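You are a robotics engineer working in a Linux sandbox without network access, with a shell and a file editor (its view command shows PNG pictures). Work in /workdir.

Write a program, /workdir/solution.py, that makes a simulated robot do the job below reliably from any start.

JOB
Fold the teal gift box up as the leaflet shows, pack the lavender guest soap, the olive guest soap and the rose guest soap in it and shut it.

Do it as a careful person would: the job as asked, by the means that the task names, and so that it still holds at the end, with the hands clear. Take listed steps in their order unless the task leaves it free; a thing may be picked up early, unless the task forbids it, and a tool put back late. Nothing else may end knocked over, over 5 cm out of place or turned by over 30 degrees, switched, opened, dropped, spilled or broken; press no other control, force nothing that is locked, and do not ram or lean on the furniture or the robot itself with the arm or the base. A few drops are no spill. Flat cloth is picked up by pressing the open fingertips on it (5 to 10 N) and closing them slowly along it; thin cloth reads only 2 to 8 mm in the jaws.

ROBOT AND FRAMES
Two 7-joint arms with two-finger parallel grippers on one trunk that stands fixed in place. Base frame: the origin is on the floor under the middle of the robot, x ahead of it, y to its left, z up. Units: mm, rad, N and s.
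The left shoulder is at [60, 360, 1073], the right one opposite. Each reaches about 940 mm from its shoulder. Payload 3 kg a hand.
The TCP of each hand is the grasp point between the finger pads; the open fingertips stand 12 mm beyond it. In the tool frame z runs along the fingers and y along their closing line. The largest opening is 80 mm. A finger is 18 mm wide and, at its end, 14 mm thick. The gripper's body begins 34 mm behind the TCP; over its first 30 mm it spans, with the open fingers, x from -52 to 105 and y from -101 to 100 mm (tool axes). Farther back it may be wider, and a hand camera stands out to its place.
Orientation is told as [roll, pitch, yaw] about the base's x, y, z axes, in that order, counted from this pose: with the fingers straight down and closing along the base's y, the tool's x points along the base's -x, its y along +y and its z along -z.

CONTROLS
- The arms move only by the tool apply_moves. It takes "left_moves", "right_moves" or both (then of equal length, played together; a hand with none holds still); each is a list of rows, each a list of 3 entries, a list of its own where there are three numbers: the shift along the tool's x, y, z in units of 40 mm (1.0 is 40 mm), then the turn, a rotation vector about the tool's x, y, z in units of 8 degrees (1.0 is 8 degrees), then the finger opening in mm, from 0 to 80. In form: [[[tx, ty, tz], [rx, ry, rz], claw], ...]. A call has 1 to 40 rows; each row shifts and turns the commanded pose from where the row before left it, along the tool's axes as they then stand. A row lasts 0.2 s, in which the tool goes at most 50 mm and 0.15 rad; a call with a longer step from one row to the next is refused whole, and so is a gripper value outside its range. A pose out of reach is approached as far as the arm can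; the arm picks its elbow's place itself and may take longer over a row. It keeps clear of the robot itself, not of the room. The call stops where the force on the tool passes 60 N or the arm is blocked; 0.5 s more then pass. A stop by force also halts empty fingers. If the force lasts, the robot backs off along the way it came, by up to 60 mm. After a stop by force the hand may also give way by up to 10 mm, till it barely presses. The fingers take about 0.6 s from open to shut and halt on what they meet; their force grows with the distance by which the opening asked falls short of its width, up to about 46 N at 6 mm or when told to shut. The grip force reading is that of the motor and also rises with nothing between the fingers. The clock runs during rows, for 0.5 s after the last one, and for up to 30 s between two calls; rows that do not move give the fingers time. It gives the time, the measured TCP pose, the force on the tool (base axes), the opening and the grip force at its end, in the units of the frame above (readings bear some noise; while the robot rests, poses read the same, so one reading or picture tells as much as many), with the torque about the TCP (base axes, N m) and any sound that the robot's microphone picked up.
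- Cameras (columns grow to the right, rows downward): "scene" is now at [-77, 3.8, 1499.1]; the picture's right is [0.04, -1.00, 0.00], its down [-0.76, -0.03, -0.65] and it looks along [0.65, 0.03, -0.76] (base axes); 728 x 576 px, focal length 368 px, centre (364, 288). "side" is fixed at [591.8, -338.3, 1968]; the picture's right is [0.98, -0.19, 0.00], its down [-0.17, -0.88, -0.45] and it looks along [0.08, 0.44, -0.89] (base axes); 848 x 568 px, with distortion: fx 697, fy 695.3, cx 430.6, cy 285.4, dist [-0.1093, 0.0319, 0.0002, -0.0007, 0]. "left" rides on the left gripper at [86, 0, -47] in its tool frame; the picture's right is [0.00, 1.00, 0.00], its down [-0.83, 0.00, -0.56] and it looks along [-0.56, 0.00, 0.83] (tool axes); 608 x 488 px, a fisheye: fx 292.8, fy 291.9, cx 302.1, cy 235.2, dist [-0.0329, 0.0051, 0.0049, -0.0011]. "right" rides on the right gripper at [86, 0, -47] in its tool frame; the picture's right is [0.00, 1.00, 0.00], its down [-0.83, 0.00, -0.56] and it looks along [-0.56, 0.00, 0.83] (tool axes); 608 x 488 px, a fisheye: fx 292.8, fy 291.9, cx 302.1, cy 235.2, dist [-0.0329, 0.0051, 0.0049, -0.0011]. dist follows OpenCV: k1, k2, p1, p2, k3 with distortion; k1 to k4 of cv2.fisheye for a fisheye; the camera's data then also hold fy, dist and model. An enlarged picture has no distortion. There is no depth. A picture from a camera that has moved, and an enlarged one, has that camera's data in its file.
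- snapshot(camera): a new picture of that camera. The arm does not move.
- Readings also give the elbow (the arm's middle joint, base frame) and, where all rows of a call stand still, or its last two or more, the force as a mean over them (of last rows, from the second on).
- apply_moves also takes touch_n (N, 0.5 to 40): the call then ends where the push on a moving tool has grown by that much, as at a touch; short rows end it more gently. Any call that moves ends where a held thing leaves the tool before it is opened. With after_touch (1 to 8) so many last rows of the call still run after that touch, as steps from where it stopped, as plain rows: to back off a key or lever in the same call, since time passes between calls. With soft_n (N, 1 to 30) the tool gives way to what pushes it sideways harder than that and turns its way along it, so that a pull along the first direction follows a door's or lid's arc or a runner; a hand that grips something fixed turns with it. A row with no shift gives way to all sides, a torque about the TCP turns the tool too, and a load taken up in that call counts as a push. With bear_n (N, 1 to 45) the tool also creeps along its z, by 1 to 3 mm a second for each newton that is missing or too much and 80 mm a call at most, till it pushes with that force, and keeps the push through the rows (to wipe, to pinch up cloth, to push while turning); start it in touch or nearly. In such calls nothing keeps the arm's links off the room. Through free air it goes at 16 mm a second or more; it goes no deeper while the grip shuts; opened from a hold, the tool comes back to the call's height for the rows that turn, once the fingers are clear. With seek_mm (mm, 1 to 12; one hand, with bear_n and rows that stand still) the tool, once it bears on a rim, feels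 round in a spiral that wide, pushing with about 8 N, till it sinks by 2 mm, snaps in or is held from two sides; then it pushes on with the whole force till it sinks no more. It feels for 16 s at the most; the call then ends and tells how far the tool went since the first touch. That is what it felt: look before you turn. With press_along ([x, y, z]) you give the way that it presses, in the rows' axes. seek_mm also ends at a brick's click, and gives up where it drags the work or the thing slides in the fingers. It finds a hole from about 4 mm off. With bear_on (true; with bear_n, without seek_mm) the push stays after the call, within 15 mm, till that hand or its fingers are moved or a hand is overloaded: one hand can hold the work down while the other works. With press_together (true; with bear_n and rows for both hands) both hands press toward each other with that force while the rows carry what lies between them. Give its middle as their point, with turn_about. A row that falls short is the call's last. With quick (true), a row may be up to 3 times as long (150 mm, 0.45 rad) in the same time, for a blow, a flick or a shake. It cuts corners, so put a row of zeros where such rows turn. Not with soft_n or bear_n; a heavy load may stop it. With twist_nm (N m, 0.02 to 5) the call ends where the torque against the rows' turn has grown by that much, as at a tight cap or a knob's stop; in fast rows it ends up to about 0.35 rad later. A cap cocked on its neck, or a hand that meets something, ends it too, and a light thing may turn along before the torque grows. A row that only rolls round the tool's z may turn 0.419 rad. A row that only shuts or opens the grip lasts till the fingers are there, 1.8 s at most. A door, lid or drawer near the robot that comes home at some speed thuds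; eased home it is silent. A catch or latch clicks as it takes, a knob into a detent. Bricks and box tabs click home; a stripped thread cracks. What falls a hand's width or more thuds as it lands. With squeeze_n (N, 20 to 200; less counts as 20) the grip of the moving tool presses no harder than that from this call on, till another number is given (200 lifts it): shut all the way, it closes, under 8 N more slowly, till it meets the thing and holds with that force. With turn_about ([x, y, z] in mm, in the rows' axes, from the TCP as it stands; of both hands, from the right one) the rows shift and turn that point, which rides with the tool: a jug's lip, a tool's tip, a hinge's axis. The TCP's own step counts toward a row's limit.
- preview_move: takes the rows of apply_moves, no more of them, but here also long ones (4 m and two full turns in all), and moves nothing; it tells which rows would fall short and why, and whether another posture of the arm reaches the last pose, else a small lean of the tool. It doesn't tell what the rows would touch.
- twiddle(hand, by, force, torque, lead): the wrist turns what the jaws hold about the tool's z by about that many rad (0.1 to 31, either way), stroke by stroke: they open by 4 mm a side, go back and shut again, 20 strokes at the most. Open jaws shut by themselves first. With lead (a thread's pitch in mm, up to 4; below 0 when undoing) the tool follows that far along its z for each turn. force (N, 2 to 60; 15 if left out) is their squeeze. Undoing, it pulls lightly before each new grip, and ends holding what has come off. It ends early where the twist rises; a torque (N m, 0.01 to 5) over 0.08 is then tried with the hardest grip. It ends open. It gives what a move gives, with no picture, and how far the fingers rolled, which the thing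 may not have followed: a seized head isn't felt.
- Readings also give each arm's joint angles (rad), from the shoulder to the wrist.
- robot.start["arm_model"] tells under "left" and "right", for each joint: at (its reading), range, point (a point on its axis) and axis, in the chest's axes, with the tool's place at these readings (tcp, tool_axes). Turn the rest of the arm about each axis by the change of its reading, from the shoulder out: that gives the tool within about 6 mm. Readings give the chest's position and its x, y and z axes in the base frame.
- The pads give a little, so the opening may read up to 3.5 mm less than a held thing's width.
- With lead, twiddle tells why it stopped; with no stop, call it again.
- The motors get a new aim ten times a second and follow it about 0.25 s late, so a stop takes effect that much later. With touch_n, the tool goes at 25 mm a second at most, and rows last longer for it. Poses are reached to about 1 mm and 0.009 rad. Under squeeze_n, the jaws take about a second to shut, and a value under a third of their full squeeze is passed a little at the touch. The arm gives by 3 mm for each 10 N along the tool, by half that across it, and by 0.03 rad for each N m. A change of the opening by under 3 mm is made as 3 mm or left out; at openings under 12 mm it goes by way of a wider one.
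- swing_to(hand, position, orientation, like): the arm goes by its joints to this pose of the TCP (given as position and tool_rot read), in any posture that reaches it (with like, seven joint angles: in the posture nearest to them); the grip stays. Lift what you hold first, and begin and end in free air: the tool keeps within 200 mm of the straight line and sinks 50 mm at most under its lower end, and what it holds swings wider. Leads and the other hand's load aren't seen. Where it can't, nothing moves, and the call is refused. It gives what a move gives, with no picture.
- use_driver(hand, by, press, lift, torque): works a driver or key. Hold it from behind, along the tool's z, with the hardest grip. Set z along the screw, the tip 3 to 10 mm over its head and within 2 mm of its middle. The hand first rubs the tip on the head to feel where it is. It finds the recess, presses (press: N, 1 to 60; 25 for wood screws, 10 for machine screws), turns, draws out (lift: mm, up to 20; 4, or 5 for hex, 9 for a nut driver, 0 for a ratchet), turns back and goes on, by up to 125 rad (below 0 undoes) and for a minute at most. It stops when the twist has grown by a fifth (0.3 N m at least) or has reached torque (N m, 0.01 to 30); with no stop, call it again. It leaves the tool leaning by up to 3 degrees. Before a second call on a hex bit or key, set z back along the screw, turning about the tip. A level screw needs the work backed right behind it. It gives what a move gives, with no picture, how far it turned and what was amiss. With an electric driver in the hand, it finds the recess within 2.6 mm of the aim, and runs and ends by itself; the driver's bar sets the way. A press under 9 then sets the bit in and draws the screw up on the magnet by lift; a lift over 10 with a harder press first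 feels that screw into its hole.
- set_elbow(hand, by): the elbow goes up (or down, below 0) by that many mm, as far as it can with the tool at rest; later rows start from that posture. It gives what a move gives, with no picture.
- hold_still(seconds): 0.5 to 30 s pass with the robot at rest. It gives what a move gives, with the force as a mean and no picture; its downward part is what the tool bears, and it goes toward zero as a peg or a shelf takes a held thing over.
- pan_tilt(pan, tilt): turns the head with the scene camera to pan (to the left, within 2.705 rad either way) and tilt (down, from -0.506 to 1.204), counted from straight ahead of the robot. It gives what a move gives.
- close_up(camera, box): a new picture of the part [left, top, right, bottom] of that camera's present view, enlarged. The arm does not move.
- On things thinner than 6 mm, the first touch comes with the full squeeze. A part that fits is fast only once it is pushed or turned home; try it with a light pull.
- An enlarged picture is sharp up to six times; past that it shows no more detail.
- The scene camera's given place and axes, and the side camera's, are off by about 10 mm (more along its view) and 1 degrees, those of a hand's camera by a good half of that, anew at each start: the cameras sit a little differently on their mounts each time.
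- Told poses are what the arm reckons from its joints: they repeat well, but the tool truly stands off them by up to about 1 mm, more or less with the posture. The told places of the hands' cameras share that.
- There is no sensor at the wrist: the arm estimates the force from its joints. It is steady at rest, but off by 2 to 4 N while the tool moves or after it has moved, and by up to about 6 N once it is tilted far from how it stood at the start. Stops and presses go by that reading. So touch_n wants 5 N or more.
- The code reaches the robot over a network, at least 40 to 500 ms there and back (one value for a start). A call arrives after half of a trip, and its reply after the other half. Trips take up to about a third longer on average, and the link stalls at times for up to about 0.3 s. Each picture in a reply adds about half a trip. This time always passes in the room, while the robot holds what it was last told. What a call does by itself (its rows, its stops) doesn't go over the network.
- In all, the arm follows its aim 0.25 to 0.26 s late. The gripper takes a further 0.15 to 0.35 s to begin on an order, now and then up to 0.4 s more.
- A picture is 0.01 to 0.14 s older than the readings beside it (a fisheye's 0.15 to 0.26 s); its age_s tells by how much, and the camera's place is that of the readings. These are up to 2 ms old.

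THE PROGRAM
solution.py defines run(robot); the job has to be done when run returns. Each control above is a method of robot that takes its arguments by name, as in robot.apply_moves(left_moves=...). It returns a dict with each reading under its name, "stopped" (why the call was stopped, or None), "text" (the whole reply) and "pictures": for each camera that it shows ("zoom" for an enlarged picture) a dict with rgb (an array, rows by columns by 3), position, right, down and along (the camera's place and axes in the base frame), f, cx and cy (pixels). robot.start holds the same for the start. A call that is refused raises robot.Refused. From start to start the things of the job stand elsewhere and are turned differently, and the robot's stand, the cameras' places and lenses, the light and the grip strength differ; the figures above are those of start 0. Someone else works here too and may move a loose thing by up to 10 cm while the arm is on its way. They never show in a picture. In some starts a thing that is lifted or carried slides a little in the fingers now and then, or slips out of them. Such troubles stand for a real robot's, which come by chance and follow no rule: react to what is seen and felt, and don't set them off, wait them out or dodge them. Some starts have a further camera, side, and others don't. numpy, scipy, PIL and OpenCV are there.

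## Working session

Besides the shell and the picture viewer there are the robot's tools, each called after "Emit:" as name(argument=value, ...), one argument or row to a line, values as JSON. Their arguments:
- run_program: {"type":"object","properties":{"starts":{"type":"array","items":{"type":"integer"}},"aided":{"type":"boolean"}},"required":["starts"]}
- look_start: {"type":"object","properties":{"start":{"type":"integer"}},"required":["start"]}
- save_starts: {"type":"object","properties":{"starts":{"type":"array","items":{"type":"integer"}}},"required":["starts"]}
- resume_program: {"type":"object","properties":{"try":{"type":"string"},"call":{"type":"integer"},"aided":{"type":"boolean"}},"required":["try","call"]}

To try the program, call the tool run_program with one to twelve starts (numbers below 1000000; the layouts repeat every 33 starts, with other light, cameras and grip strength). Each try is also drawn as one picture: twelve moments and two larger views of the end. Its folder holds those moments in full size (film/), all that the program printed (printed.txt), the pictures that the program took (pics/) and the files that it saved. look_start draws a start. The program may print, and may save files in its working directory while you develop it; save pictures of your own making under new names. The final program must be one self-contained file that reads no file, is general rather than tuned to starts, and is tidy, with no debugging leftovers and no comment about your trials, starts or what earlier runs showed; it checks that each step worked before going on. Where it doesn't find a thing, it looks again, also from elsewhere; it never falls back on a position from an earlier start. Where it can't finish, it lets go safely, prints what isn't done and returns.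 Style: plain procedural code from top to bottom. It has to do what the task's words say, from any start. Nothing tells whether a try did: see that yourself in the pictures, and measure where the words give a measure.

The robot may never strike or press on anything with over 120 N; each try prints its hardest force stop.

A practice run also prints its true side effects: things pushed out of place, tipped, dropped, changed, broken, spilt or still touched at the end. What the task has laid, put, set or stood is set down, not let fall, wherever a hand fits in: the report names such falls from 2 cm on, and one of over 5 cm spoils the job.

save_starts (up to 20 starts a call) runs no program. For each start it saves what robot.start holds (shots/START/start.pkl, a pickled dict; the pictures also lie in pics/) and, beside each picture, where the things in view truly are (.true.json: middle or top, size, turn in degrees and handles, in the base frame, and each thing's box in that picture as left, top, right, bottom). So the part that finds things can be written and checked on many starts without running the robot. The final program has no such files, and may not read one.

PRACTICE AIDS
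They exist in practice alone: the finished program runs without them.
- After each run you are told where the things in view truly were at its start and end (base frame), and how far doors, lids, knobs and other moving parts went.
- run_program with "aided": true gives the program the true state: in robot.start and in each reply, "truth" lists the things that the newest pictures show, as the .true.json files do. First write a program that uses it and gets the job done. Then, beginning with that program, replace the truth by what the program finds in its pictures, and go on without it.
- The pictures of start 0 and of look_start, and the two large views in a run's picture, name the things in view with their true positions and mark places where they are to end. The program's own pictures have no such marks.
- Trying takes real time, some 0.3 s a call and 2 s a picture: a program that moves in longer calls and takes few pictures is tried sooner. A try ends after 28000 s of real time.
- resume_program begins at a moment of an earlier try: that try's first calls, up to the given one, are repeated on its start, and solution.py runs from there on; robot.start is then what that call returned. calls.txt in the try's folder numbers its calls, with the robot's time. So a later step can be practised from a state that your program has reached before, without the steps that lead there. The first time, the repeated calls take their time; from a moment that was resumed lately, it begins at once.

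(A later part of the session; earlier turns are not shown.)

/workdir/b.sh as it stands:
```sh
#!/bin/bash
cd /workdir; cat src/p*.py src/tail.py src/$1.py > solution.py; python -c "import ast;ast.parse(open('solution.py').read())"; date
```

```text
truly, at the start (base frame, mm): teal gift box middle [621.0, 178.0, 736.0], turned -81.0 degrees; lavender guest soap middle [809.0, -26.0, 755.0], turned 136.0 degrees; teal gift box inside top [623.0, 178.0, 737.0], turned -81.0 degrees; olive guest soap middle [756.0, -75.0, 755.0], turned 133.0 degrees; rose guest soap middle [703.0, -124.0, 755.0], turned 130.0 degrees; teal gift box left side middle [601.0, 297.0, 736.0], turned to 0.0 degrees (shut 90.0, open 0.0); hand towel middle [675.0, -394.0, 1167.0], its own corners [[555.0, -411.0, 1039.0], [793.0, -392.0, 1041.0], [789.0, -369.0, 1049.0], [557.0, -400.0, 1050.0]], 6% lying open; teal gift box left front ear middle [515.0, 282.0, 736.0], turned to -0.0 degrees (shut 90.0, open 0.0); teal gift box front wall middle [536.0, 164.0, 736.0], turned to -0.0 degrees (shut 90.0, open 0.0); teal gift box left back ear middle [685.0, 311.0, 736.0], turned to 0.0 degrees (shut 90.0, open 0.0); teal gift box back wall middle [706.0, 192.0, 736.0], turned to -0.0 degrees (shut 90.0, open 0.0); teal gift box wall top middle [509.0, 159.0, 736.0], turned to -0.0 degrees (shut 90.0, open 0.0); teal gift box inner wall middle [483.0, 155.0, 736.0], turned to -0.0 degrees (shut 90.0, open 0.0); teal gift box left lid wing middle [770.0, 314.0, 736.0], turned to 0.0 degrees (shut 90.0, open 0.0); teal gift box lid middle [785.0, 205.0, 736.0], turned to -0.0 degrees (shut 90.0, open 0.0); teal gift box right side middle [641.0, 59.0, 736.0], turned to 0.0 degrees (shut 90.0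, open 0.0)
truly, at the end (base frame, mm): teal gift box middle [570.0, 83.0, 736.0], turned 5.0 degrees; lavender guest soap middle [612.0, 95.0, 748.0], turned 94.0 degrees; teal gift box inside top [570.0, 85.0, 737.0], turned 5.0 degrees; olive guest soap middle [569.0, 91.0, 748.0], turned 94.0 degrees; rose guest soap middle [526.0, 86.0, 748.0], turned 94.0 degrees; hand towel middle [675.0, -394.0, 1167.0], its own corners [[555.0, -411.0, 1039.0], [793.0, -392.0, 1041.0], [789.0, -369.0, 1049.0], [557.0, -400.0, 1050.0]], 6% lying open
truly, parts that move: teal gift box left side turns from 90 (shut) to 0 (open) degrees: 0 at the start, 0 to 133.7 on the way, 89.8 at the end; teal gift box left front ear turns from 90 (shut) to 0 (open) degrees: -0 at the start, -0 to 129.2 on the way, 89.6 at the end; teal gift box front wall turns from 90 (shut) to 0 (open) degrees: -0 at the start, -0 to 90.5 on the way, 89.4 at the end; teal gift box left back ear turns from 90 (shut) to 0 (open) degrees: 0 at the start, 0 to 150 on the way, 89.5 at the end; teal gift box back wall turns from 90 (shut) to 0 (open) degrees: -0 at the start, -0.7 to 90.5 on the way, 87.6 at the end; teal gift box wall top turns from 90 (shut) to 0 (open) degrees: -0 at the start, -2.3 to 92.5 on the way, 90.9 at the end; teal gift box inner wall turns from 90 (shut) to 0 (open) degrees: -0 at the start, -2.9 to 109.2 on the way, 88.3 at the end; teal gift box left lid wing turns from 90 (shut) to 0 (open) degrees: 0 at the start, 0 to 160.2 on the way, 93 at the end
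The box is folded, packed and shut.

start 1116: the program ran to its end; ended at 1166 s after 522 calls; force stops 0; side effects: none; picture: runs/123_start1116/film.png
truly, at the start (base frame, mm): teal gift box middle [548.0, 308.0, 739.0], turned -32.0 degrees; lavender guest soap middle [579.0, 71.0, 758.0], turned -102.0 degrees; teal gift box inside top [549.0, 309.0, 741.0], turned -32.0 degrees; olive guest soap middle [649.0, 52.0, 758.0], turned -105.0 degrees; rose guest soap middle [718.0, 33.0, 758.0], turned -108.0 degrees; teal gift box back wall middle [594.0, 381.0, 739.0], turned to -0.0 degrees (shut 90.0, open 0.0); teal gift box left back ear middle [491.0, 444.0, 739.0], turned to 0.0 degrees (shut 90.0, open 0.0); teal gift box left side middle [446.0, 372.0, 739.0], turned to 0.0 degrees (shut 90.0, open 0.0); teal gift box left lid wing middle [545.0, 509.0, 739.0], turned to 0.0 degrees (shut 90.0, open 0.0); teal gift box lid middle [636.0, 449.0, 739.0], turned to -0.0 degrees (shut 90.0, open 0.0); hand towel middle [644.0, -289.0, 1171.0], its own corners [[525.0, -311.0, 1043.0], [762.0, -281.0, 1044.0], [756.0, -259.0, 1053.0], [526.0, -300.0, 1054.0]], 6% lying open; soap drying board middle [649.0, 52.0, 743.0], turned -105.0 degrees; teal gift box front wall middle [503.0, 235.0, 739.0], turned to -0.0 degrees (shut 90.0, open 0.0); teal gift box left front ear middle [400.0, 298.0, 739.0], turned to -0.0 degrees (shut 90.0, open 0.0); teal gift box lid flap middle [677.0, 513.0, 739.0], turned to 0.0 degrees (shut 90.0, open 0.0); teal gift box right back ear middle [695.0, 316.0, 739.0], turned to 0.0 degrees (shut 90.0, open 0.0)
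truly, at the end (base frame, mm): teal gift box middle [470.0, 243.0, 739.0], turned 5.0 degrees; lavender guest soap middle [511.0, 252.0, 751.0], turned -85.0 degrees; teal gift box inside top [470.0, 244.0, 741.0], turned 5.0 degrees; olive guest soap middle [468.0, 250.0, 751.0], turned -85.0 degrees; rose guest soap middle [426.0, 245.0, 751.0], turned -86.0 degrees; hand towel middle [644.0, -289.0, 1171.0], its own corners [[525.0, -311.0, 1043.0], [762.0, -281.0, 1044.0], [756.0, -259.0, 1053.0], [526.0, -300.0, 1054.0]], 6% lying open; teal gift box left back ear middle [396.0, 295.0, 763.0], turned to 89.5 degrees (shut 90.0, open 0.0); teal gift box back wall middle [465.0, 305.0, 764.0], turned to 87.6 degrees (shut 90.0, open 0.0); teal gift box lid middle [470.0, 250.0, 784.0], turned to 95.7 degrees (shut 90.0, open 0.0); teal gift box left lid wing middle [379.0, 240.0, 766.0], turned to 92.2 degrees (shut 90.0, open 0.0); teal gift box left side middle [374.0, 234.0, 764.0], turned to 89.8 degrees (shut 90.0, open 0.0); teal gift box right back ear middle [534.0, 307.0, 763.0], turned to 89.4 degrees (shut 90.0, open 0.0); teal gift box wall top middle [475.0, 184.0, 787.0], turned to 92.2 degrees (shut 90.0, open 0.0); teal gift box right lid wing middle [560.0, 256.0, 766.0], turned to 93.0 degrees (shut 90.0, open 0.0); teal gift box left front ear middle [408.0, 179.0, 764.0], turned to 89.6 degrees (shut 90.0, open 0.0); teal gift box right side middle [566.0, 251.0, 764.0], turned to 89.8 degrees (shut 90.0, open 0.0)
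truly, parts that move: teal gift box back wall turns from 90 (shut) to 0 (open) degrees: -0 at the start, -0.5 to 90.5 on the way, 87.6 at the end; teal gift box left back ear turns from 90 (shut) to 0 (open) degrees: 0 at the start, 0 to 149.9 on the way, 89.5 at the end; teal gift box left side turns from 90 (shut) to 0 (open) degrees: 0 at the start, 0 to 132.8 on the way, 89.8 at the end; teal gift box left lid wing turns from 90 (shut) to 0 (open) degrees: 0 at the start, -0.1 to 159 on the way, 92.2 at the end; teal gift box lid turns from 90 (shut) to 0 (open) degrees: -0 at the start, -0.4 to 95.7 on the way, 95.7 at the end; teal gift box front wall turns from 90 (shut) to 0 (open) degrees: -0 at the start, -0 to 90.5 on the way, 89.4 at the end; teal gift box left front ear turns from 90 (shut) to 0 (open) degrees: -0 at the start, -0 to 128.3 on the way, 89.6 at the end; teal gift box lid flap turns from 90 (shut) to 0 (open) degrees: 0 at the start, 0 to 113.6 on the way, 83.9 at the end
The box is folded, packed and shut.

start 1117: the program ran to its end; ended at 805 s after 376 calls; force stops 0; side effects: none; picture: runs/123_start1117/film.png
truly, at the start (base frame, mm): teal gift box middle [691.0, 135.0, 743.0], turned -40.0 degrees; lavender guest soap middle [661.0, -167.0, 762.0], turned 60.0 degrees; teal gift box inside top [692.0, 137.0, 744.0], turned -40.0 degrees; olive guest soap middle [600.0, -128.0, 762.0], turned 57.0 degrees; rose guest soap middle [540.0, -89.0, 762.0], turned 54.0 degrees; hand towel middle [591.0, -427.0, 1174.0], its own corners [[470.0, -423.0, 1046.0], [708.0, -444.0, 1048.0], [707.0, -421.0, 1056.0], [474.0, -412.0, 1057.0]], 6% lying open; teal gift box left front ear middle [542.0, 146.0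, 743.0], turned to -0.0 degrees (shut 90.0, open 0.0); teal gift box left side middle [598.0, 213.0, 743.0], turned to 0.0 degrees (shut 90.0, open 0.0); teal gift box front wall middle [635.0, 70.0, 743.0], turned to -0.0 degrees (shut 90.0, open 0.0); teal gift box wall top middle [618.0, 49.0, 743.0], turned to -0.0 degrees (shut 90.0, open 0.0); teal gift box inner wall middle [600.0, 28.0, 743.0], turned to -0.0 degrees (shut 90.0, open 0.0); teal gift box left back ear middle [654.0, 278.0, 743.0], turned to 0.0 degrees (shut 90.0, open 0.0); soap drying board middle [600.0, -128.0, 746.0], turned 57.0 degrees; teal gift box back wall middle [746.0, 201.0, 743.0], turned to -0.0 degrees (shut 90.0, open 0.0); teal gift box left lid wing middle [716.0, 335.0, 743.0], turned to 0.0 degrees (shut 90.0, open 0.0); teal gift box right front ear middle [726.0, -9.0, 743.0], turned to -0.0 degrees (shut 90.0, open 0.0)
truly, at the end (base frame, mm): teal gift box middle [574.0, 267.0, 743.0], turned -8.0 degrees; lavender guest soap middle [661.0, -167.0, 762.0], turned 60.0 degrees; teal gift box inside top [575.0, 269.0, 744.0], turned -8.0 degrees; olive guest soap middle [600.0, -128.0, 762.0], turned 57.0 degrees; rose guest soap middle [540.0, -89.0, 762.0], turned 54.0 degrees; teal gift box inner wall middle [562.0, 176.0, 790.0], turned to 55.1 degrees (shut 90.0, open 0.0); teal gift box wall top middle [560.0, 163.0, 767.0], turned to 44.8 degrees (shut 90.0, open 0.0); teal gift box front wall middle [563.0, 185.0, 753.0], turned to 26.5 degrees (shut 90.0, open 0.0); teal gift box right front ear middle [639.0, 188.0, 771.0], turned to 66.4 degrees (shut 90.0, open 0.0); teal gift box left front ear middle [490.0, 207.0, 771.0], turned to 64.3 degrees (shut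 90.0, open 0.0); teal gift box right side middle [675.0, 254.0, 766.0], turned to 79.2 degrees (shut 90.0, open 0.0); teal gift box left side middle [474.0, 281.0, 766.0], turned to 79.0 degrees (shut 90.0, open 0.0); teal gift box right back ear middle [656.0, 316.0, 771.0], turned to 87.4 degrees (shut 90.0, open 0.0); teal gift box left back ear middle [508.0, 337.0, 771.0], turned to 85.3 degrees (shut 90.0, open 0.0); teal gift box back wall middle [585.0, 347.0, 758.0], turned to 38.4 degrees (shut 90.0, open 0.0); teal gift box lid middle [594.0, 410.0, 807.0], turned to -1.0 degrees (shut 90.0, open 0.0)
truly, parts that move: teal gift box left front ear turns from 90 (shut) to 0 (open) degrees: -0 at the start, -1.8 to 127.6 on the way, 64.3 at the end; teal gift box left side turns from 90 (shut) to 0 (open) degrees: 0 at the start, 0 to 135.2 on the way, 79 at the end; teal gift box front wall turns from 90 (shut) to 0 (open) degrees: -0 at the start, -0 to 90.5 on the way, 26.5 at the end; teal gift box wall top turns from 90 (shut) to 0 (open) degrees: -0 at the start, -0.8 to 98 on the way, 44.8 at the end; teal gift box inner wall turns from 90 (shut) to 0 (open) degrees: -0 at the start, -0.9 to 115.8 on the way, 55.1 at the end; teal gift box left back ear turns from 90 (shut) to 0 (open) degrees: 0 at the start, -1.8 to 147.6 on the way, 85.3 at the end; teal gift box back wall turns from 90 (shut) to 0 (open) degrees: -0 at the start, -0.6 to 90.5 on the way, 38.4 at the end; teal gift box left lid wing turns from 90 (shut) to 0 (open) degrees: 0 at the start, 0 to 0.3 on the way, 0.3 at the end
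bring_tray: the fingers did not get the front wall
bring_tray: the fingers did not get the front wall
bring_tray: the fingers did not get the front wall
bring_tray: the fingers did not get the front wall
bring_tray: the fingers did not get the front wall
bring_tray: the fingers did not get the front wall
Not done: laying the lid on the table, folding a wing, folding a wing, folding the flap, standing the box on its floor, packing the lavender soap, packing the olive soap, packing the rose soap, checking that all soaps are in, shutting the lid

start 1118: the program ran to its end; ended at 1223 s after 604 calls; force stops 0; side effects: none; picture: runs/123_start1118/film.png
truly, at the start (base frame, mm): teal gift box middle [603.0, 430.0, 734.0], turned 48.0 degrees; lavender guest soap middle [666.0, 162.0, 753.0], turned -152.0 degrees; teal gift box inside top [602.0, 431.0, 735.0], turned 48.0 degrees; olive guest soap middle [696.0, 96.0, 753.0], turned -155.0 degrees; rose guest soap middle [726.0, 31.0, 753.0], turned -158.0 degrees; teal gift box left lid wing middle [404.0, 462.0, 734.0], turned to 0.0 degrees (shut 90.0, open 0.0); teal gift box left back ear middle [459.0, 398.0, 734.0], turned to 0.0 degrees (shut 90.0, open 0.0); teal gift box back wall middle [539.0, 488.0, 734.0], turned to -0.0 degrees (shut 90.0, open 0.0); teal gift box lid middle [480.0, 542.0, 734.0], turned to -0.0 degrees (shut 90.0, open 0.0); teal gift box left side middle [522.0, 341.0, 734.0], turned to 0.0 degrees (shut 90.0, open 0.0); hand towel middle [689.0, -209.0, 1165.0], its own corners [[573.0, -243.0, 1037.0], [806.0, -190.0, 1039.0], [798.0, -168.0, 1047.0], [573.0, -232.0, 1048.0]], 6% lying open; teal gift box lid flap middle [423.0, 593.0, 734.0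], turned to 0.0 degrees (shut 90.0, open 0.0); teal gift box right lid wing middle [551.0, 625.0, 734.0], turned to 0.0 degrees (shut 90.0, open 0.0); teal gift box right back ear middle [621.0, 577.0, 734.0], turned to 0.0 degrees (shut 90.0, open 0.0); teal gift box left front ear middle [587.0, 282.0, 734.0], turned to -0.0 degrees (shut 90.0, open 0.0); teal gift box front wall middle [666.0, 373.0, 734.0], turned to -0.0 degrees (shut 90.0, open 0.0)
truly, at the end (base frame, mm): teal gift box middle [480.0, 234.0, 734.0], turned 15.0 degrees; lavender guest soap middle [518.0, 251.0, 746.0], turned -76.0 degrees; teal gift box inside top [480.0, 235.0, 735.0], turned 15.0 degrees; olive guest soap middle [478.0, 241.0, 746.0], turned -75.0 degrees; rose guest soap middle [440.0, 231.0, 746.0], turned -75.0 degrees; hand towel middle [689.0, -209.0, 1165.0], its own corners [[573.0, -243.0, 1037.0], [806.0, -190.0, 1039.0], [798.0, -168.0, 1047.0], [573.0, -232.0, 1048.0]], 6% lying open; teal gift box left back ear middle [398.0, 272.0, 758.0], turned to 89.5 degrees (shut 90.0, open 0.0); teal gift box back wall middle [464.0, 294.0, 758.0], turned to 87.6 degrees (shut 90.0, open 0.0); teal gift box lid middle [478.0, 240.0, 779.0], turned to 95.5 degrees (shut 90.0, open 0.0); teal gift box right back ear middle [532.0, 308.0, 758.0], turned to 89.5 degrees (shut 90.0, open 0.0); teal gift box left lid wing middle [390.0, 215.0, 761.0], turned to 92.3 degrees (shut 90.0, open 0.0); teal gift box left side middle [387.0, 209.0, 758.0], turned to 89.7 degrees (shut 90.0, open 0.0); teal gift box right lid wing middle [567.0, 262.0, 761.0], turned to 91.9 degrees (shut 90.0, open 0.0); teal gift box wall top middle [495.0, 177.0, 782.0], turned to 90.8 degrees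 (shut 90.0, open 0.0); teal gift box right side middle [573.0, 258.0, 758.0], turned to 89.7 degrees (shut 90.0, open 0.0); teal gift box lid flap middle [493.0, 185.0, 756.0], turned to 84.1 degrees (shut 90.0, open 0.0)
truly, parts that move: teal gift box left lid wing turns from 90 (shut) to 0 (open) degrees: 0 at the start, 0 to 161 on the way, 92.3 at the end; teal gift box left back ear turns from 90 (shut) to 0 (open) degrees: 0 at the start, 0 to 149.1 on the way, 89.5 at the end; teal gift box back wall turns from 90 (shut) to 0 (open) degrees: -0 at the start, -0.6 to 90.5 on the way, 87.6 at the end; teal gift box lid turns from 90 (shut) to 0 (open) degrees: -0 at the start, -0.4 to 95.5 on the way, 95.5 at the end; teal gift box left side turns from 90 (shut) to 0 (open) degrees: 0 at the start, 0 to 133 on the way, 89.7 at the end; teal gift box lid flap turns from 90 (shut) to 0 (open) degrees: 0 at the start, 0 to 116 on the way, 84.1 at the end; teal gift box right lid wing turns from 90 (shut) to 0 (open) degrees: 0 at the start, 0 to 160.3 on the way, 91.9 at the end; teal gift box right back ear turns from 90 (shut) to 0 (open) degrees: 0 at the start, 0 to 149.4 on the way, 89.5 at the end
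The box is folded, packed and shut.

start 1119: the program ran to its end; ended at 1123 s after 539 calls; force stops 0; side effects: none; picture: runs/123_start1119/film.png
truly, at the start (base frame, mm): teal gift box middle [602.0, -52.0, 737.0], turned -124.0 degrees; lavender guest soap middle [432.0, -271.0, 756.0], turned -123.0 degrees; teal gift box inside top [604.0, -53.0, 739.0], turned -124.0 degrees; olive guest soap middle [491.0, -314.0, 756.0], turned -126.0 degrees; rose guest soap middle [549.0, -356.0, 756.0], turned -129.0 degrees; teal gift box inner wall middle [487.0, 27.0, 737.0], turned to -0.0 degrees (shut 90.0, open 0.0); soap drying board middle [491.0, -314.0, 741.0], turned -126.0 degrees; teal gift box wall top middle [509.0, 12.0, 737.0], turned to -0.0 degrees (shut 90.0, open 0.0); teal gift box front wall middle [532.0, -4.0, 737.0], turned to -0.0 degrees (shut 90.0, open 0.0); hand towel middle [455.0, -639.0, 1168.0], its own corners [[335.0, -620.0, 1040.0], [568.0, -671.0, 1042.0], [571.0, -648.0, 1050.0], [341.0, -610.0, 1052.0]], 6% lying open; teal gift box left front ear middle [598.0, 96.0, 737.0], turned to -0.0 degrees (shut 90.0, open 0.0); teal gift box right front ear middle [462.0, -102.0, 737.0], turned to -0.0 degrees (shut 90.0, open 0.0); teal gift box left side middle [671.0, 47.0, 737.0], turned to 0.0 degrees (shut 90.0, open 0.0); teal gift box right side middle [534.0, -152.0, 737.0], turned to 0.0 degrees (shut 90.0, open 0.0); teal gift box back wall middle [673.0, -101.0, 737.0], turned to -0.0 degrees (shut 90.0, open 0.0); teal gift box right back ear middle [604.0, -200.0, 737.0], turned to 0.0 degrees (shut 90.0, open 0.0)
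truly, at the end (base frame, mm): teal gift box middle [581.0, -21.0, 737.0], turned -1.0 degrees; lavender guest soap middle [621.0, -13.0, 749.0], turned -92.0 degrees; teal gift box inside top [581.0, -20.0, 739.0], turned -1.0 degrees; olive guest soap middle [579.0, -12.0, 749.0], turned -92.0 degrees; rose guest soap middle [535.0, -11.0, 749.0], turned 89.0 degrees; hand towel middle [455.0, -639.0, 1168.0], its own corners [[335.0, -620.0, 1040.0], [568.0, -671.0, 1042.0], [571.0, -648.0, 1050.0], [341.0, -610.0, 1052.0]], 6% lying open; soap drying board middle [491.0, -314.0, 741.0], turned -126.0 degrees; teal gift box left front ear middle [512.0, -78.0, 761.0], turned to 89.6 degrees (shut 90.0, open 0.0); teal gift box wall top middle [580.0, -80.0, 785.0], turned to 91.6 degrees (shut 90.0, open 0.0)
truly, parts that move: teal gift box inner wall turns from 90 (shut) to 0 (open) degrees: -0 at the start, -1.1 to 109.6 on the way, 87.6 at the end; teal gift box wall top turns from 90 (shut) to 0 (open) degrees: -0 at the start, -0.7 to 97.8 on the way, 91.6 at the end; teal gift box front wall turns from 90 (shut) to 0 (open) degrees: -0 at the start, -0 to 90.5 on the way, 89.4 at the end; teal gift box left front ear turns from 90 (shut) to 0 (open) degrees: -0 at the start, -1 to 128.7 on the way, 89.6 at the end; teal gift box right front ear turns from 90 (shut) to 0 (open) degrees: -0 at the start, -0.2 to 129.6 on the way, 89.6 at the end; teal gift box left side turns from 90 (shut) to 0 (open) degrees: 0 at the start, 0 to 134.7 on the way, 89.8 at the end; teal gift box right side turns from 90 (shut) to 0 (open) degrees: 0 at the start, 0 to 134.2 on the way, 89.8 at the end; teal gift box back wall turns from 90 (shut) to 0 (open) degrees: -0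 at the start, -0.6 to 90.5 on the way, 87.6 at the end
pack_soap: the right hand did not get where it was sent (stopped in row 4 (right hand): the held thing left the tool; the commanded pose is now the measured one)
The box is folded, packed and shut.

start 1120: the program ran to its end; ended at 1244 s after 717 calls; force stops 0; side effects: guest soap rose on the floor; guest soap rose was dropped, not set down; picture: runs/123_start1120/film.png
truly, at the start (base frame, mm): teal gift box middle [480.0, 136.0, 746.0], turned -99.0 degrees; lavender guest soap middle [604.0, -171.0, 765.0], turned 110.0 degrees; teal gift box inside top [482.0, 136.0, 747.0], turned -99.0 degrees; olive guest soap middle [535.0, -192.0, 765.0], turned 107.0 degrees; rose guest soap middle [466.0, -213.0, 765.0], turned 104.0 degrees; hand towel middle [527.0, -481.0, 1177.0], its own corners [[406.0, -482.0, 1049.0], [644.0, -493.0, 1051.0], [642.0, -470.0, 1059.0], [409.0, -471.0, 1060.0]], 6% lying open; soap drying board middle [535.0, -192.0, 749.0], turned 107.0 degrees; teal gift box lid middle [644.0, 110.0, 746.0], turned to -0.0 degrees (shut 90.0, open 0.0); teal gift box back wall middle [565.0, 123.0, 746.0], turned to -0.0 degrees (shut 90.0, open 0.0); teal gift box left lid wing middle [664.0, 218.0, 746.0], turned to 0.0 degrees (shut 90.0, open 0.0); teal gift box left back ear middle [583.0, 242.0, 746.0], turned to 0.0 degrees (shut 90.0, open 0.0); teal gift box lid flap middle [719.0, 99.0, 746.0], turned to 0.0 degrees (shut 90.0, open 0.0); teal gift box right lid wing middle [630.0, 2.0, 746.0], turned to 0.0 degrees (shut 90.0, open 0.0); teal gift box right back ear middle [546.0, 4.0, 746.0], turned to 0.0 degrees (shut 90.0, open 0.0);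 teal gift box left side middle [499.0, 255.0, 746.0], turned to 0.0 degrees (shut 90.0, open 0.0); teal gift box right side middle [461.0, 17.0, 746.0], turned to 0.0 degrees (shut 90.0, open 0.0)
truly, at the end (base frame, mm): teal gift box middle [538.0, 99.0, 746.0], turned 10.0 degrees; lavender guest soap middle [577.0, 114.0, 758.0], turned 99.0 degrees; teal gift box inside top [538.0, 101.0, 747.0], turned 10.0 degrees; olive guest soap middle [536.0, 107.0, 758.0], turned 99.0 degrees; rose guest soap middle [-316.0, -962.0, 15.0], turned 74.0 degrees; hand towel middle [527.0, -481.0, 1177.0], its own corners [[406.0, -482.0, 1049.0], [644.0, -493.0, 1051.0], [642.0, -470.0, 1059.0], [409.0, -471.0, 1060.0]], 6% lying open; teal gift box lid flap middle [506.0, 280.0, 867.0], turned to 60.3 degrees (shut 90.0, open 0.0); teal gift box left lid wing middle [425.0, 215.0, 827.0], turned to 92.9 degrees (shut 90.0, open 0.0); teal gift box lid middle [513.0, 240.0, 812.0], turned to -0.4 degrees (shut 90.0, open 0.0); teal gift box right lid wing middle [604.0, 247.0, 827.0], turned to 93.8 degrees (shut 90.0, open 0.0); soap drying board middle [535.0, -192.0, 749.0], turned 107.0 degrees
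truly, parts that move: teal gift box lid turns from 90 (shut) to 0 (open) degrees: -0 at the start, -0.4 to 0.3 on the way, -0.4 at the end; teal gift box back wall turns from 90 (shut) to 0 (open) degrees: -0 at the start, -0.5 to 90.4 on the way, 39.3 at the end; teal gift box left lid wing turns from 90 (shut) to 0 (open) degrees: 0 at the start, 0 to 158.8 on the way, 92.9 at the end; teal gift box left back ear turns from 90 (shut) to 0 (open) degrees: 0 at the start, 0 to 149.4 on the way, 86.4 at the end; teal gift box lid flap turns from 90 (shut) to 0 (open) degrees: 0 at the start, 0 to 113.5 on the way, 60.3 at the end; teal gift box right lid wing turns from 90 (shut) to 0 (open) degrees: 0 at the start, 0 to 160.3 on the way, 93.8 at the end; teal gift box right back ear turns from 90 (shut) to 0 (open) degrees: 0 at the start, -1.2 to 151.4 on the way, 87.7 at the end; teal gift box left side turns from 90 (shut) to 0 (open) degrees: 0 at the start, 0 to 134 on the way, 89.4 at the end
pack_soap: the right hand did not get where it was sent (stopped in row 3 (right hand): the held thing left the tool; the commanded pose is now the measured one)
pack_soap: the box came up with the fingers
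pack_soap: the rose soap is not to be seen
pack_soap: the rose soap is not to be seen
pack_soap: the rose soap is not to be seen
pack_soap: the rose soap is not to be seen
pack_soap: the rose soap is not to be seen
Not done: packing the rose soap, checking that all soaps are in, shutting the lid

start 1121: the program ran to its end; ended at 1047 s after 518 calls; force stops 0; side effects: none; picture: runs/123_start1121/film.png
truly, at the start (base frame, mm): teal gift box middle [677.0, 38.0, 737.0], turned -9.0 degrees; lavender guest soap middle [615.0, -229.0, 756.0], turned 158.0 degrees; teal gift box inside top [678.0, 39.0, 738.0], turned -9.0 degrees; olive guest soap middle [584.0, -294.0, 756.0], turned 155.0 degrees; rose guest soap middle [553.0, -359.0, 756.0], turned 152.0 degrees; teal gift box left back ear middle [571.0, 140.0, 737.0], turned to 0.0 degrees (shut 90.0, open 0.0); teal gift box left side middle [558.0, 56.0, 737.0], turned to 0.0 degrees (shut 90.0, open 0.0); teal gift box back wall middle [691.0, 122.0, 737.0], turned to -0.0 degrees (shut 90.0, open 0.0); teal gift box left lid wing middle [595.0, 221.0, 737.0], turned to 0.0 degrees (shut 90.0, open 0.0); teal gift box lid middle [703.0, 202.0, 737.0], turned to -0.0 degrees (shut 90.0, open 0.0); teal gift box left front ear middle [545.0, -30.0, 737.0], turned to -0.0 degrees (shut 90.0, open 0.0); soap drying board middle [584.0, -294.0, 740.0], turned 155.0 degrees; teal gift box front wall middle [664.0, -47.0, 737.0], turned to -0.0 degrees (shut 90.0, open 0.0); hand towel middle [529.0, -573.0, 1168.0], its own corners [[410.0, -553.0, 1040.0], [643.0, -607.0, 1042.0], [645.0, -584.0, 1050.0], [415.0, -543.0, 1051.0]], 6% lying open; teal gift box wall top middle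 [660.0, -74.0, 737.0], turned to -0.0 degrees (shut 90.0, open 0.0); teal gift box lid flap middle [715.0, 277.0, 737.0], turned to 0.0 degrees (shut 90.0, open 0.0)
truly, at the end (base frame, mm): teal gift box middle [640.0, 6.0, 737.0], turned -6.0 degrees; lavender guest soap middle [682.0, 8.0, 749.0], turned 84.0 degrees; teal gift box inside top [640.0, 8.0, 738.0], turned -6.0 degrees; olive guest soap middle [639.0, 14.0, 749.0], turned 84.0 degrees; rose guest soap middle [596.0, 19.0, 749.0], turned 84.0 degrees; hand towel middle [529.0, -573.0, 1168.0], its own corners [[410.0, -553.0, 1040.0], [643.0, -607.0, 1042.0], [645.0, -584.0, 1050.0], [415.0, -543.0, 1051.0]], 6% lying open; soap drying board middle [584.0, -294.0, 740.0], turned 155.0 degrees
truly, parts that move: teal gift box left back ear turns from 90 (shut) to 0 (open) degrees: 0 at the start, 0 to 149 on the way, 89.4 at the end; teal gift box left side turns from 90 (shut) to 0 (open) degrees: 0 at the start, 0 to 134 on the way, 89.8 at the end; teal gift box back wall turns from 90 (shut) to 0 (open) degrees: -0 at the start, -0.6 to 90.5 on the way, 87.6 at the end; teal gift box left lid wing turns from 90 (shut) to 0 (open) degrees: 0 at the start, 0 to 160.2 on the way, 93.1 at the end; teal gift box lid turns from 90 (shut) to 0 (open) degrees: -0 at the start, -0.3 to 95.6 on the way, 95.5 at the end; teal gift box left front ear turns from 90 (shut) to 0 (open) degrees: -0 at the start, -0 to 127.7 on the way, 89.6 at the end; teal gift box front wall turns from 90 (shut) to 0 (open) degrees: -0 at the start, -0 to 90.6 on the way, 89.4 at the end; teal gift box wall top turns from 90 (shut) to 0 (open) degrees: -0 at the start, -0 to 98.3 on the way, 91.5 at the end
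The box is folded, packed and shut.

start 1122: the program ran to its end; ended at 1291 s after 533 calls; force stops 0; side effects: none; picture: runs/123_start1122/film.png
truly, at the start (base frame, mm): teal gift box middle [627.0, 319.0, 744.0], turned -25.0 degrees; lavender guest soap middle [842.0, -42.0, 763.0], turned 80.0 degrees; teal gift box inside top [627.0, 320.0, 746.0], turned -25.0 degrees; olive guest soap middle [772.0, -26.0, 763.0], turned 77.0 degrees; rose guest soap middle [702.0, -10.0, 763.0], turned 74.0 degrees; hand towel middle [774.0, -368.0, 1175.0], its own corners [[656.0, -394.0, 1047.0], [892.0, -356.0, 1049.0], [885.0, -334.0, 1057.0], [657.0, -382.0, 1059.0]], 6% lying open; teal gift box left side middle [518.0, 370.0, 744.0], turned to 0.0 degrees (shut 90.0, open 0.0); teal gift box left back ear middle [555.0, 447.0, 744.0], turned to 0.0 degrees (shut 90.0, open 0.0); teal gift box left front ear middle [480.0, 291.0, 744.0], turned to -0.0 degrees (shut 90.0, open 0.0); teal gift box back wall middle [664.0, 396.0, 744.0], turned to -0.0 degrees (shut 90.0, open 0.0); teal gift box left lid wing middle [600.0, 518.0, 744.0], turned to 0.0 degrees (shut 90.0, open 0.0); teal gift box front wall middle [590.0, 241.0, 744.0], turned to -0.0 degrees (shut 90.0, open 0.0); soap drying board middle [772.0, -26.0, 748.0], turned 77.0 degrees; teal gift box lid middle [698.0, 469.0, 744.0], turned to -0.0 degrees (shut 90.0, open 0.0); teal gift box wall top middle [578.0, 216.0, 744.0], turned to -0.0 degrees (shut 90.0, open 0.0); teal gift box inner wall middle [567.0, 192.0, 744.0], turned to -0.0 degrees (shut 90.0, open 0.0)
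truly, at the end (base frame, mm): teal gift box middle [581.0, 133.0, 744.0], turned 10.0 degrees; lavender guest soap middle [618.0, 146.0, 756.0], turned -82.0 degrees; teal gift box inside top [581.0, 135.0, 746.0], turned 10.0 degrees; olive guest soap middle [575.0, 140.0, 756.0], turned 99.0 degrees; rose guest soap middle [535.0, 135.0, 756.0], turned -81.0 degrees; hand towel middle [774.0, -368.0, 1175.0], its own corners [[656.0, -394.0, 1047.0], [892.0, -356.0, 1049.0], [885.0, -334.0, 1057.0], [657.0, -382.0, 1059.0]], 6% lying open; teal gift box left back ear middle [503.0, 179.0, 768.0], turned to 89.4 degrees (shut 90.0, open 0.0)
truly, parts that move: teal gift box left side turns from 90 (shut) to 0 (open) degrees: 0 at the start, 0 to 134.2 on the way, 89.8 at the end; teal gift box left back ear turns from 90 (shut) to 0 (open) degrees: 0 at the start, -0.1 to 149.6 on the way, 89.4 at the end; teal gift box left front ear turns from 90 (shut) to 0 (open) degrees: -0 at the start, -0.1 to 129.4 on the way, 89.6 at the end; teal gift box back wall turns from 90 (shut) to 0 (open) degrees: -0 at the start, -0.6 to 90.5 on the way, 87.7 at the end; teal gift box left lid wing turns from 90 (shut) to 0 (open) degrees: 0 at the start, 0 to 159.8 on the way, 92.5 at the end; teal gift box front wall turns from 90 (shut) to 0 (open) degrees: -0 at the start, -0 to 90.5 on the way, 89.4 at the end; teal gift box lid turns from 90 (shut) to 0 (open) degrees: -0 at the start, -0.2 to 95.4 on the way, 95.4 at the end; teal gift box wall top turns from 90 (shut) to 0 (open) degrees: -0 at the start, -1.4 to 97.1 on the way, 91.2 at the end
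The box is folded, packed and shut.

start 1123: the program ran to its end; ended at 1108 s after 508 calls; force stops 0; side effects: none; picture: runs/123_start1123/film.png
truly, at the start (base frame, mm): teal gift box middle [531.0, 290.0, 748.0], turned -78.0 degrees; lavender guest soap middle [476.0, -48.0, 767.0], turned -125.0 degrees; teal gift box inside top [532.0, 291.0, 749.0], turned -78.0 degrees; olive guest soap middle [533.0, -92.0, 767.0], turned -128.0 degrees; rose guest soap middle [589.0, -137.0, 767.0], turned -131.0 degrees; teal gift box left side middle [505.0, 408.0, 748.0], turned to 0.0 degrees (shut 90.0, open 0.0); teal gift box back wall middle [614.0, 308.0, 748.0], turned to -0.0 degrees (shut 90.0, open 0.0); teal gift box left back ear middle [588.0, 426.0, 748.0], turned to 0.0 degrees (shut 90.0, open 0.0); teal gift box front wall middle [447.0, 272.0, 748.0], turned to -0.0 degrees (shut 90.0, open 0.0); teal gift box left front ear middle [420.0, 389.0, 748.0], turned to -0.0 degrees (shut 90.0, open 0.0); teal gift box left lid wing middle [672.0, 433.0, 748.0], turned to 0.0 degrees (shut 90.0, open 0.0); teal gift box lid middle [693.0, 326.0, 748.0], turned to -0.0 degrees (shut 90.0, open 0.0); hand towel middle [634.0, -367.0, 1179.0], its own corners [[516.0, -393.0, 1051.0], [751.0, -354.0, 1053.0], [745.0, -332.0, 1061.0], [517.0, -382.0, 1062.0]], 6% lying open; teal gift box wall top middle [420.0, 266.0, 748.0], turned to -0.0 degrees (shut 90.0, open 0.0); teal gift box right side middle [556.0, 172.0, 748.0], turned to 0.0 degrees (shut 90.0, open 0.0); teal gift box right back ear middle [640.0, 191.0, 748.0], turned to 0.0 degrees (shut 90.0, open 0.0)
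truly, at the end (base frame, mm): teal gift box middle [460.0, 199.0, 748.0], turned 9.0 degrees; lavender guest soap middle [499.0, 210.0, 760.0], turned 98.0 degrees; teal gift box inside top [460.0, 201.0, 749.0], turned 9.0 degrees; olive guest soap middle [456.0, 204.0, 760.0], turned 98.0 degrees; rose guest soap middle [413.0, 196.0, 760.0], turned 98.0 degrees; hand towel middle [634.0, -367.0, 1179.0], its own corners [[516.0, -393.0, 1051.0], [751.0, -354.0, 1053.0], [745.0, -332.0, 1061.0], [517.0, -382.0, 1062.0]], 6% lying open; teal gift box left back ear middle [382.0, 246.0, 772.0], turned to 89.4 degrees (shut 90.0, open 0.0); teal gift box back wall middle [451.0, 261.0, 772.0], turned to 87.6 degrees (shut 90.0, open 0.0); teal gift box right back ear middle [520.0, 267.0, 772.0], turned to 89.5 degrees (shut 90.0, open 0.0); teal gift box lid middle [459.0, 206.0, 793.0], turned to 95.4 degrees (shut 90.0, open 0.0); teal gift box left lid wing middle [369.0, 191.0, 775.0], turned to 93.9 degrees (shut 90.0, open 0.0); teal gift box left side middle [364.0, 185.0, 772.0], turned to 89.8 degrees (shut 90.0, open 0.0); teal gift box right lid wing middle [549.0, 218.0, 775.0], turned to 94.1 degrees (shut 90.0, open 0.0); teal gift box right side middle [555.0, 213.0, 772.0], turned to 89.8 degrees (shut 90.0, open 0.0); soap drying board middle [533.0, -92.0, 751.0], turned -128.0 degrees; teal gift box wall top middle [469.0, 141.0, 796.0], turned to 91.9 degrees (shut 90.0, open 0.0)
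truly, parts that move: teal gift box left side turns from 90 (shut) to 0 (open) degrees: 0 at the start, 0 to 134.2 on the way, 89.8 at the end; teal gift box back wall turns from 90 (shut) to 0 (open) degrees: -0 at the start, -0.6 to 90.6 on the way, 87.6 at the end; teal gift box left back ear turns from 90 (shut) to 0 (open) degrees: 0 at the start, -0.4 to 150.3 on the way, 89.4 at the end; teal gift box front wall turns from 90 (shut) to 0 (open) degrees: -0 at the start, -0 to 90.5 on the way, 89.4 at the end; teal gift box left front ear turns from 90 (shut) to 0 (open) degrees: -0 at the start, -0.4 to 125.4 on the way, 89.6 at the end; teal gift box left lid wing turns from 90 (shut) to 0 (open) degrees: 0 at the start, 0 to 161 on the way, 93.9 at the end; teal gift box lid turns from 90 (shut) to 0 (open) degrees: -0 at the start, -0.3 to 95.4 on the way, 95.4 at the end; teal gift box wall top turns from 90 (shut) to 0 (open) degrees: -0 at the start, -0 to 97.6 on the way, 91.9 at the end
The box is folded, packed and shut.
```

```bash
cd /workdir && cat src/p6*.py; ls runs/123_start1117/pics/*.png | xargs -n1 basename | tr '\n' ' '; echo; ls runs/123_start1120/pics/*.png | xargs -n1 basename | tr '\n' ' ' | cut -c1-1500; cat r.sh
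```

```text
# ---------------------------------------------------------------- back wall, wings and flap

SHUT = {"back wall": 90, "lid": 90, "flap": 90}
SHUT_SIZE = (197.4, 127.7, 52.4)
TUCKED_IN = 25  # with the flap behind the front wall, the lid stands out of the box's outline by less than this


def on_front_wall(heading, opening, height=30):
    return spot((0, FRONT, height), attitude(heading), opening, within=tray_frame())


def take_tray(heading):
    """Takes the box by its front wall."""
    travel("left", on_front_wall(heading, 40, 70))
    go("left", on_front_wall(heading, 40), step=8, touch_n=8)
    if not 6 < grip("left", 0) < 14:
        raise Stuck("the fingers did not get the front wall")


def carry_tray(heading, goal):
    """Slides, turns and tips the box that the left hand holds."""
    changes = {key: value - S.box[key] for key, value in goal.items()}
    most_in_a_row = {"x": 15, "y": 15, "yaw": 4, "back wall": 4, "tipped": 0.04}
    rows = int(max(abs(change) / most_in_a_row[key] for key, change in changes.items())) + 1
    states, path = [], []
    for left_to_go in np.linspace(1, 0, rows + 1)[1:]:
        S.box.update({key: goal[key] - left_to_go * change for key, change in changes.items()})
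        states.append(dict(S.box))
        path.append(on_front_wall(heading, 0))
    if not move("left", *path) or S.read["left_gripper_width"] < 6:
        S.box.update(states[np.argmin([length(pose[:3, 3] - tool("left")[:3, 3]) for pose, _ in path])])
        S.unchecked["tipped"] = 1
        raise Stuck("the box was not carried all the way")


def leave_tray(heading):
    """Lets go of the box and presses the inner wall down, which carrying the box by it draws up a little."""
    grip("left", 40)
    go("left", on_front_wall(heading, 40, 75), step=12)
    if not S.box["tipped"]:
        press_on("left", (0, FRONT + 2, RIM), attitude(heading), 0, 30)
        wait(4)
    look()


def bring_tray(needs):
    """Brings the box to a place that suits the next stage of the work."""
    x, y, yaw = best_place(needs)
    turn = wrap(yaw - S.box["yaw"])
    heading = min((0, 180), key=lambda h: abs(wrap(wrist_turn("left", on_front_wall(h, 0)[0]) + turn / 2)))
    take_tray(heading)
    if needs["tipped"]:
        S.box["back wall"] = BACK_BEND
    carry_tray(heading, {"x": x, "y": y, "yaw": S.box["yaw"] + turn, "tipped": needs["tipped"]})
    leave_tray(heading)


def fold_back_wall():
    """Tips the tray up against the back wall, which the table holds, and sets it back on its floor."""
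    take_tray(180)
    S.unchecked["back wall"] = BACK_BEND
    carry_tray(180, {"tipped": 1, "back wall": 92})
    wait(3)
    carry_tray(180, {"tipped": 0, "back wall": BACK_BEND})
    leave_tray(180)
    if S.box["back wall"] < BACK_BEND - 12:
        raise Stuck("the back wall did not stay folded")


def fold_wing(hand):
    side = side_of(hand)
    name = "left wing" if side < 0 else "right wing"
    hold_down(other(hand), 63, 196, 12, 20)
    fold_panel(hand, name, (side * 92, 189, 0), 90 - 90 * side, 40, (90, 90), 7, 160, 5)


def fold_flap():
    """Leaves the flap short of square, so that it will press against the front wall and hold the lid shut."""
    hold_down("left", 12, 148, 8, 36, 30)
    heading = 90 - 90 * side_of("right")
    fold_panel("right", "flap", (side_of("right") * 60, 222.7, 0), 90, 40, (heading, heading), 8, 120, 1)


def tuck_flap():
    """The left hand pushes the lid over while the right one first holds the box and then bends the flap in."""
    def along(angle):
        return np.array([0, cos(angle), sin(angle)])

    def behind_lid(angle, shift=(0, 0, 0)):
        opening = np.interp(angle, [70, 110], [0, 80])
        lean = np.interp(angle, [6, 20, 163, 178], [22, 38, 38, 25])  # low down, the palm has to clear the table
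        point = BACK_CREASE + np.interp(angle, [40, 75], [155, 128]) * along(angle)
        if angle > 90:
            point = LID_CREASE + 80 * along(angle)
        return spot(point + CARD / 2 * along(angle - 90) + shift, attitude(180, (0, lean)), opening,
                    (0, -opening / 2 - FINGER_THICKNESS, TIP[2]))

    def on_flap(lid, flap, gap=CARD / 2):
        point = LID_CREASE + 113 * along(lid) + 21 * along(lid + flap) + gap * along(lid + flap - 90)
        return spot(point, axes, 50, corner)

    axes, corner = attitude(270, (0, -33)), (-FINGER_HALF_WIDTH, 0, TIP[2])
    travel("right", spot((0, FRONT, clear_height()), axes, 50), elbow_out=False)
    press_on("right", (0, FRONT - 0.5, RIM), axes, 50, 15, corner)
    first = np.clip(S.box["back wall"] - 9, 6, 80)
    travel("left", behind_lid(first, (0, 45, 60)))
    move("left", behind_lid(first, (0, 15, 0)), step=5, touch_n=10)
    go("left", *[behind_lid(angle) for angle in np.linspace(first, 90, 20)], touch_n=15)
    go("left", *[behind_lid(angle) for angle in range(94, 130, 5)], touch_n=15)
    move("right", shifted("right", 10 * UP))
    S.aim["right"] = tool("right")
    go("right", shifted("right", (0, -45, 11)), step=12)
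    go("left", *[behind_lid(angle) for angle in range(134, 151, 4)], touch_n=15)
    go("right", on_flap(150, 60, 45), on_flap(150, 60, 6), step=8)
    angles = [*np.linspace((150, 60), (152, 112), 12), *np.linspace((153, 112), (163, 112), 8)]
    play({"left": [behind_lid(lid) for lid, _ in angles], "right": [on_flap(*both) for both in angles]})
    go("right", shifted("right", (0, -60, 30)), step=20)
    park("right")
    move("left", *[behind_lid(angle) for angle in range(166, 179, 3)], touch_n=15)
    wait(6)
    go("left", shifted("left", (0, 15, 25)), shifted("left", (0, 130, 35)), step=8)


def lid_excess():
    """Finds the box as if it were shut, and gives how far its card stands out of that outline."""
    rise("left", 200)
    wait(3)
    park(*HANDS)
    block = {**S.box, "z": S.box["z"] + RIM / 2, "size": SHUT_SIZE}
    view = close_up(np.vstack(block_faces(block)), 60)
    size = scale(view, middle_of(block))
    slit = np.ones((2 * int(5 / size) + 1,) * 2)  # covers the lettering and the dark gap round the lid
    field = cv2.morphologyEx(box_field(view), cv2.MORPH_CLOSE, slit)
    if fit(view, field, partial(block_faces, block), place_unknowns(block), 30) < 0.4:
        return np.inf
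    inside = silhouette(view, block_faces(block)) > 0
    parts = cv2.connectedComponents(broad_parts(field > 0, 5) | inside)[1]
    excess = distance_from(inside, size)[parts == parts[inside].max()].max()
    if excess < TUCKED_IN:
        S.box.update(SHUT, x=block["x"], y=block["y"], yaw=block["yaw"])
    return excess


def shut_lid():
    S.unchecked.update(SHUT)
    if S.box["back wall"] + S.box["lid"] < 160:
        tuck_flap()
    excess = lid_excess()
    for force in (15, 18, 21):
        if excess > TUCKED_IN:
            break
        travel("left", spot((0, -35, RIM + 45), attitude(90), 60))
        move("left", spot((0, -35, RIM + 1), attitude(90), 60), step=4, touch_n=force)
        wait(4)
        excess = lid_excess()
        if excess < 3:
            return
    raise Stuck("the lid did not stay shut")


000_left.png 000_right.png 000_scene.png 000_side.png 008_scene.png 009_zoom.png 021_left.png 023_left.png 026_left.png 030_zoom.png 031_zoom.png 032_zoom.png 033_zoom.png 034_zoom.png 035_zoom.png 036_zoom.png 037_zoom.png 038_zoom.png 039_zoom.png 054_zoom.png 069_zoom.png 084_zoom.png 098_zoom.png 103_left.png 106_zoom.png 111_right.png 139_zoom.png 168_zoom.png 204_zoom.png 239_zoom.png 282_zoom.png 301_zoom.png 324_zoom.png 325_zoom.png 326_scene.png 327_zoom.png 328_zoom.png 342_zoom.png 343_zoom.png 344_scene.png 345_zoom.png 346_zoom.png 359_zoom.png 360_zoom.png 362_scene.png 363_zoom.png 364_zoom.png 377_zoom.png 378_zoom.png 379_scene.png 380_zoom.png 381_zoom.png 394_zoom.png 395_zoom.png 396_scene.png 397_zoom.png 398_zoom.png 411_zoom.png 412_zoom.png 413_scene.png 414_zoom.png 415_zoom.png 
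000_left.png 000_right.png 000_scene.png 000_side.png 008_scene.png 009_zoom.png 021_left.png 023_left.png 026_left.png 030_zoom.png 031_zoom.png 032_zoom.png 033_zoom.png 034_zoom.png 035_zoom.png 036_zoom.png 037_zoom.png 038_zoom.png 039_zoom.png 053_zoom.png 068_zoom.png 073_left.png 077_zoom.png 082_right.png 111_zoom.png 142_zoom.png 179_zoom.png 214_zoom.png 259_zoom.png 279_zoom.png 300_zoom.png 313_zoom.png 340_zoom.png 367_zoom.png 393_zoom.png 412_zoom.png 413_zoom.png 414_zoom.png 415_zoom.png 419_right.png 433_zoom.png 434_zoom.png 435_zoom.png 436_zoom.png 440_right.png 450_zoom.png 458_zoom.png 459_zoom.png 461_zoom.png 462_zoom.png 463_zoom.png 467_right.png 477_zoom.png 485_zoom.png 486_zoom.png 487_zoom.png 488_zoom.png 489_zoom.png 493_right.png 504_zoom.png 520_zoom.png 521_zoom.png 522_zoom.png 523_zoom.png 524_zoom.png 525_zoom.png 526_zoom.png 527_zoom.png 528_zoom.png 529_zoom.png 530_zoom.png 531_zoom.png 532_zoom.png 533_zoom.png 534_zoom.png 535_zoom.png 536_zoom.png 538_zoom.png 539_zoom.png 540_zoom.png 541_zoom.png 542_zoom.png 546_right.png 548_right.png 550_right.png 551_scene.png 553_right.png 560_left.png 567_left.png 571_zoom.png 572_zoom.png 573_zoom.png 574_zoom.png 575_zoom.png 576_zoom.png 577_zoom.png 578_zoom.png 579_zoom.png 580_zoom.png 581_zoom.png 582_zoom.png 583_zoom.png 584_zoom.png 585_zoom.png 586_zoom.png 587_zoom.png 588_zoom.png 589_zoom.png 590_zoom.png 591_zoom.png 592_zoom.png 597_right.png 599_right.png 601_right.png 60
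#!/bin/bash
# r.sh try-folder first-step [last-step] ['extra statements']   (resumes after the step before first-step)
cd /workdir; python - "$@" <<'F'
import sys,zlib,re
d,first=sys.argv[1],int(sys.argv[2]); last=int(sys.argv[3]) if len(sys.argv)>3 else 99
n=int(re.search(rf'## done {first-1} \w+ (\d+)',open(f'runs/{d}/log.txt').read())[1])
z=zlib.compress(open(f'runs/{d}/state{n:03d}.pkl','rb').read())
open('src/m2.py','w').write(f"STATE=_pickle.loads(__import__('zlib').decompress({z!r})); FIRST={first}; LAST={last}; N0={n}\n"+(sys.argv[4] if len(sys.argv)>4 else '')+'\n')
print('resume',d,n)
F
./b.sh m2
```

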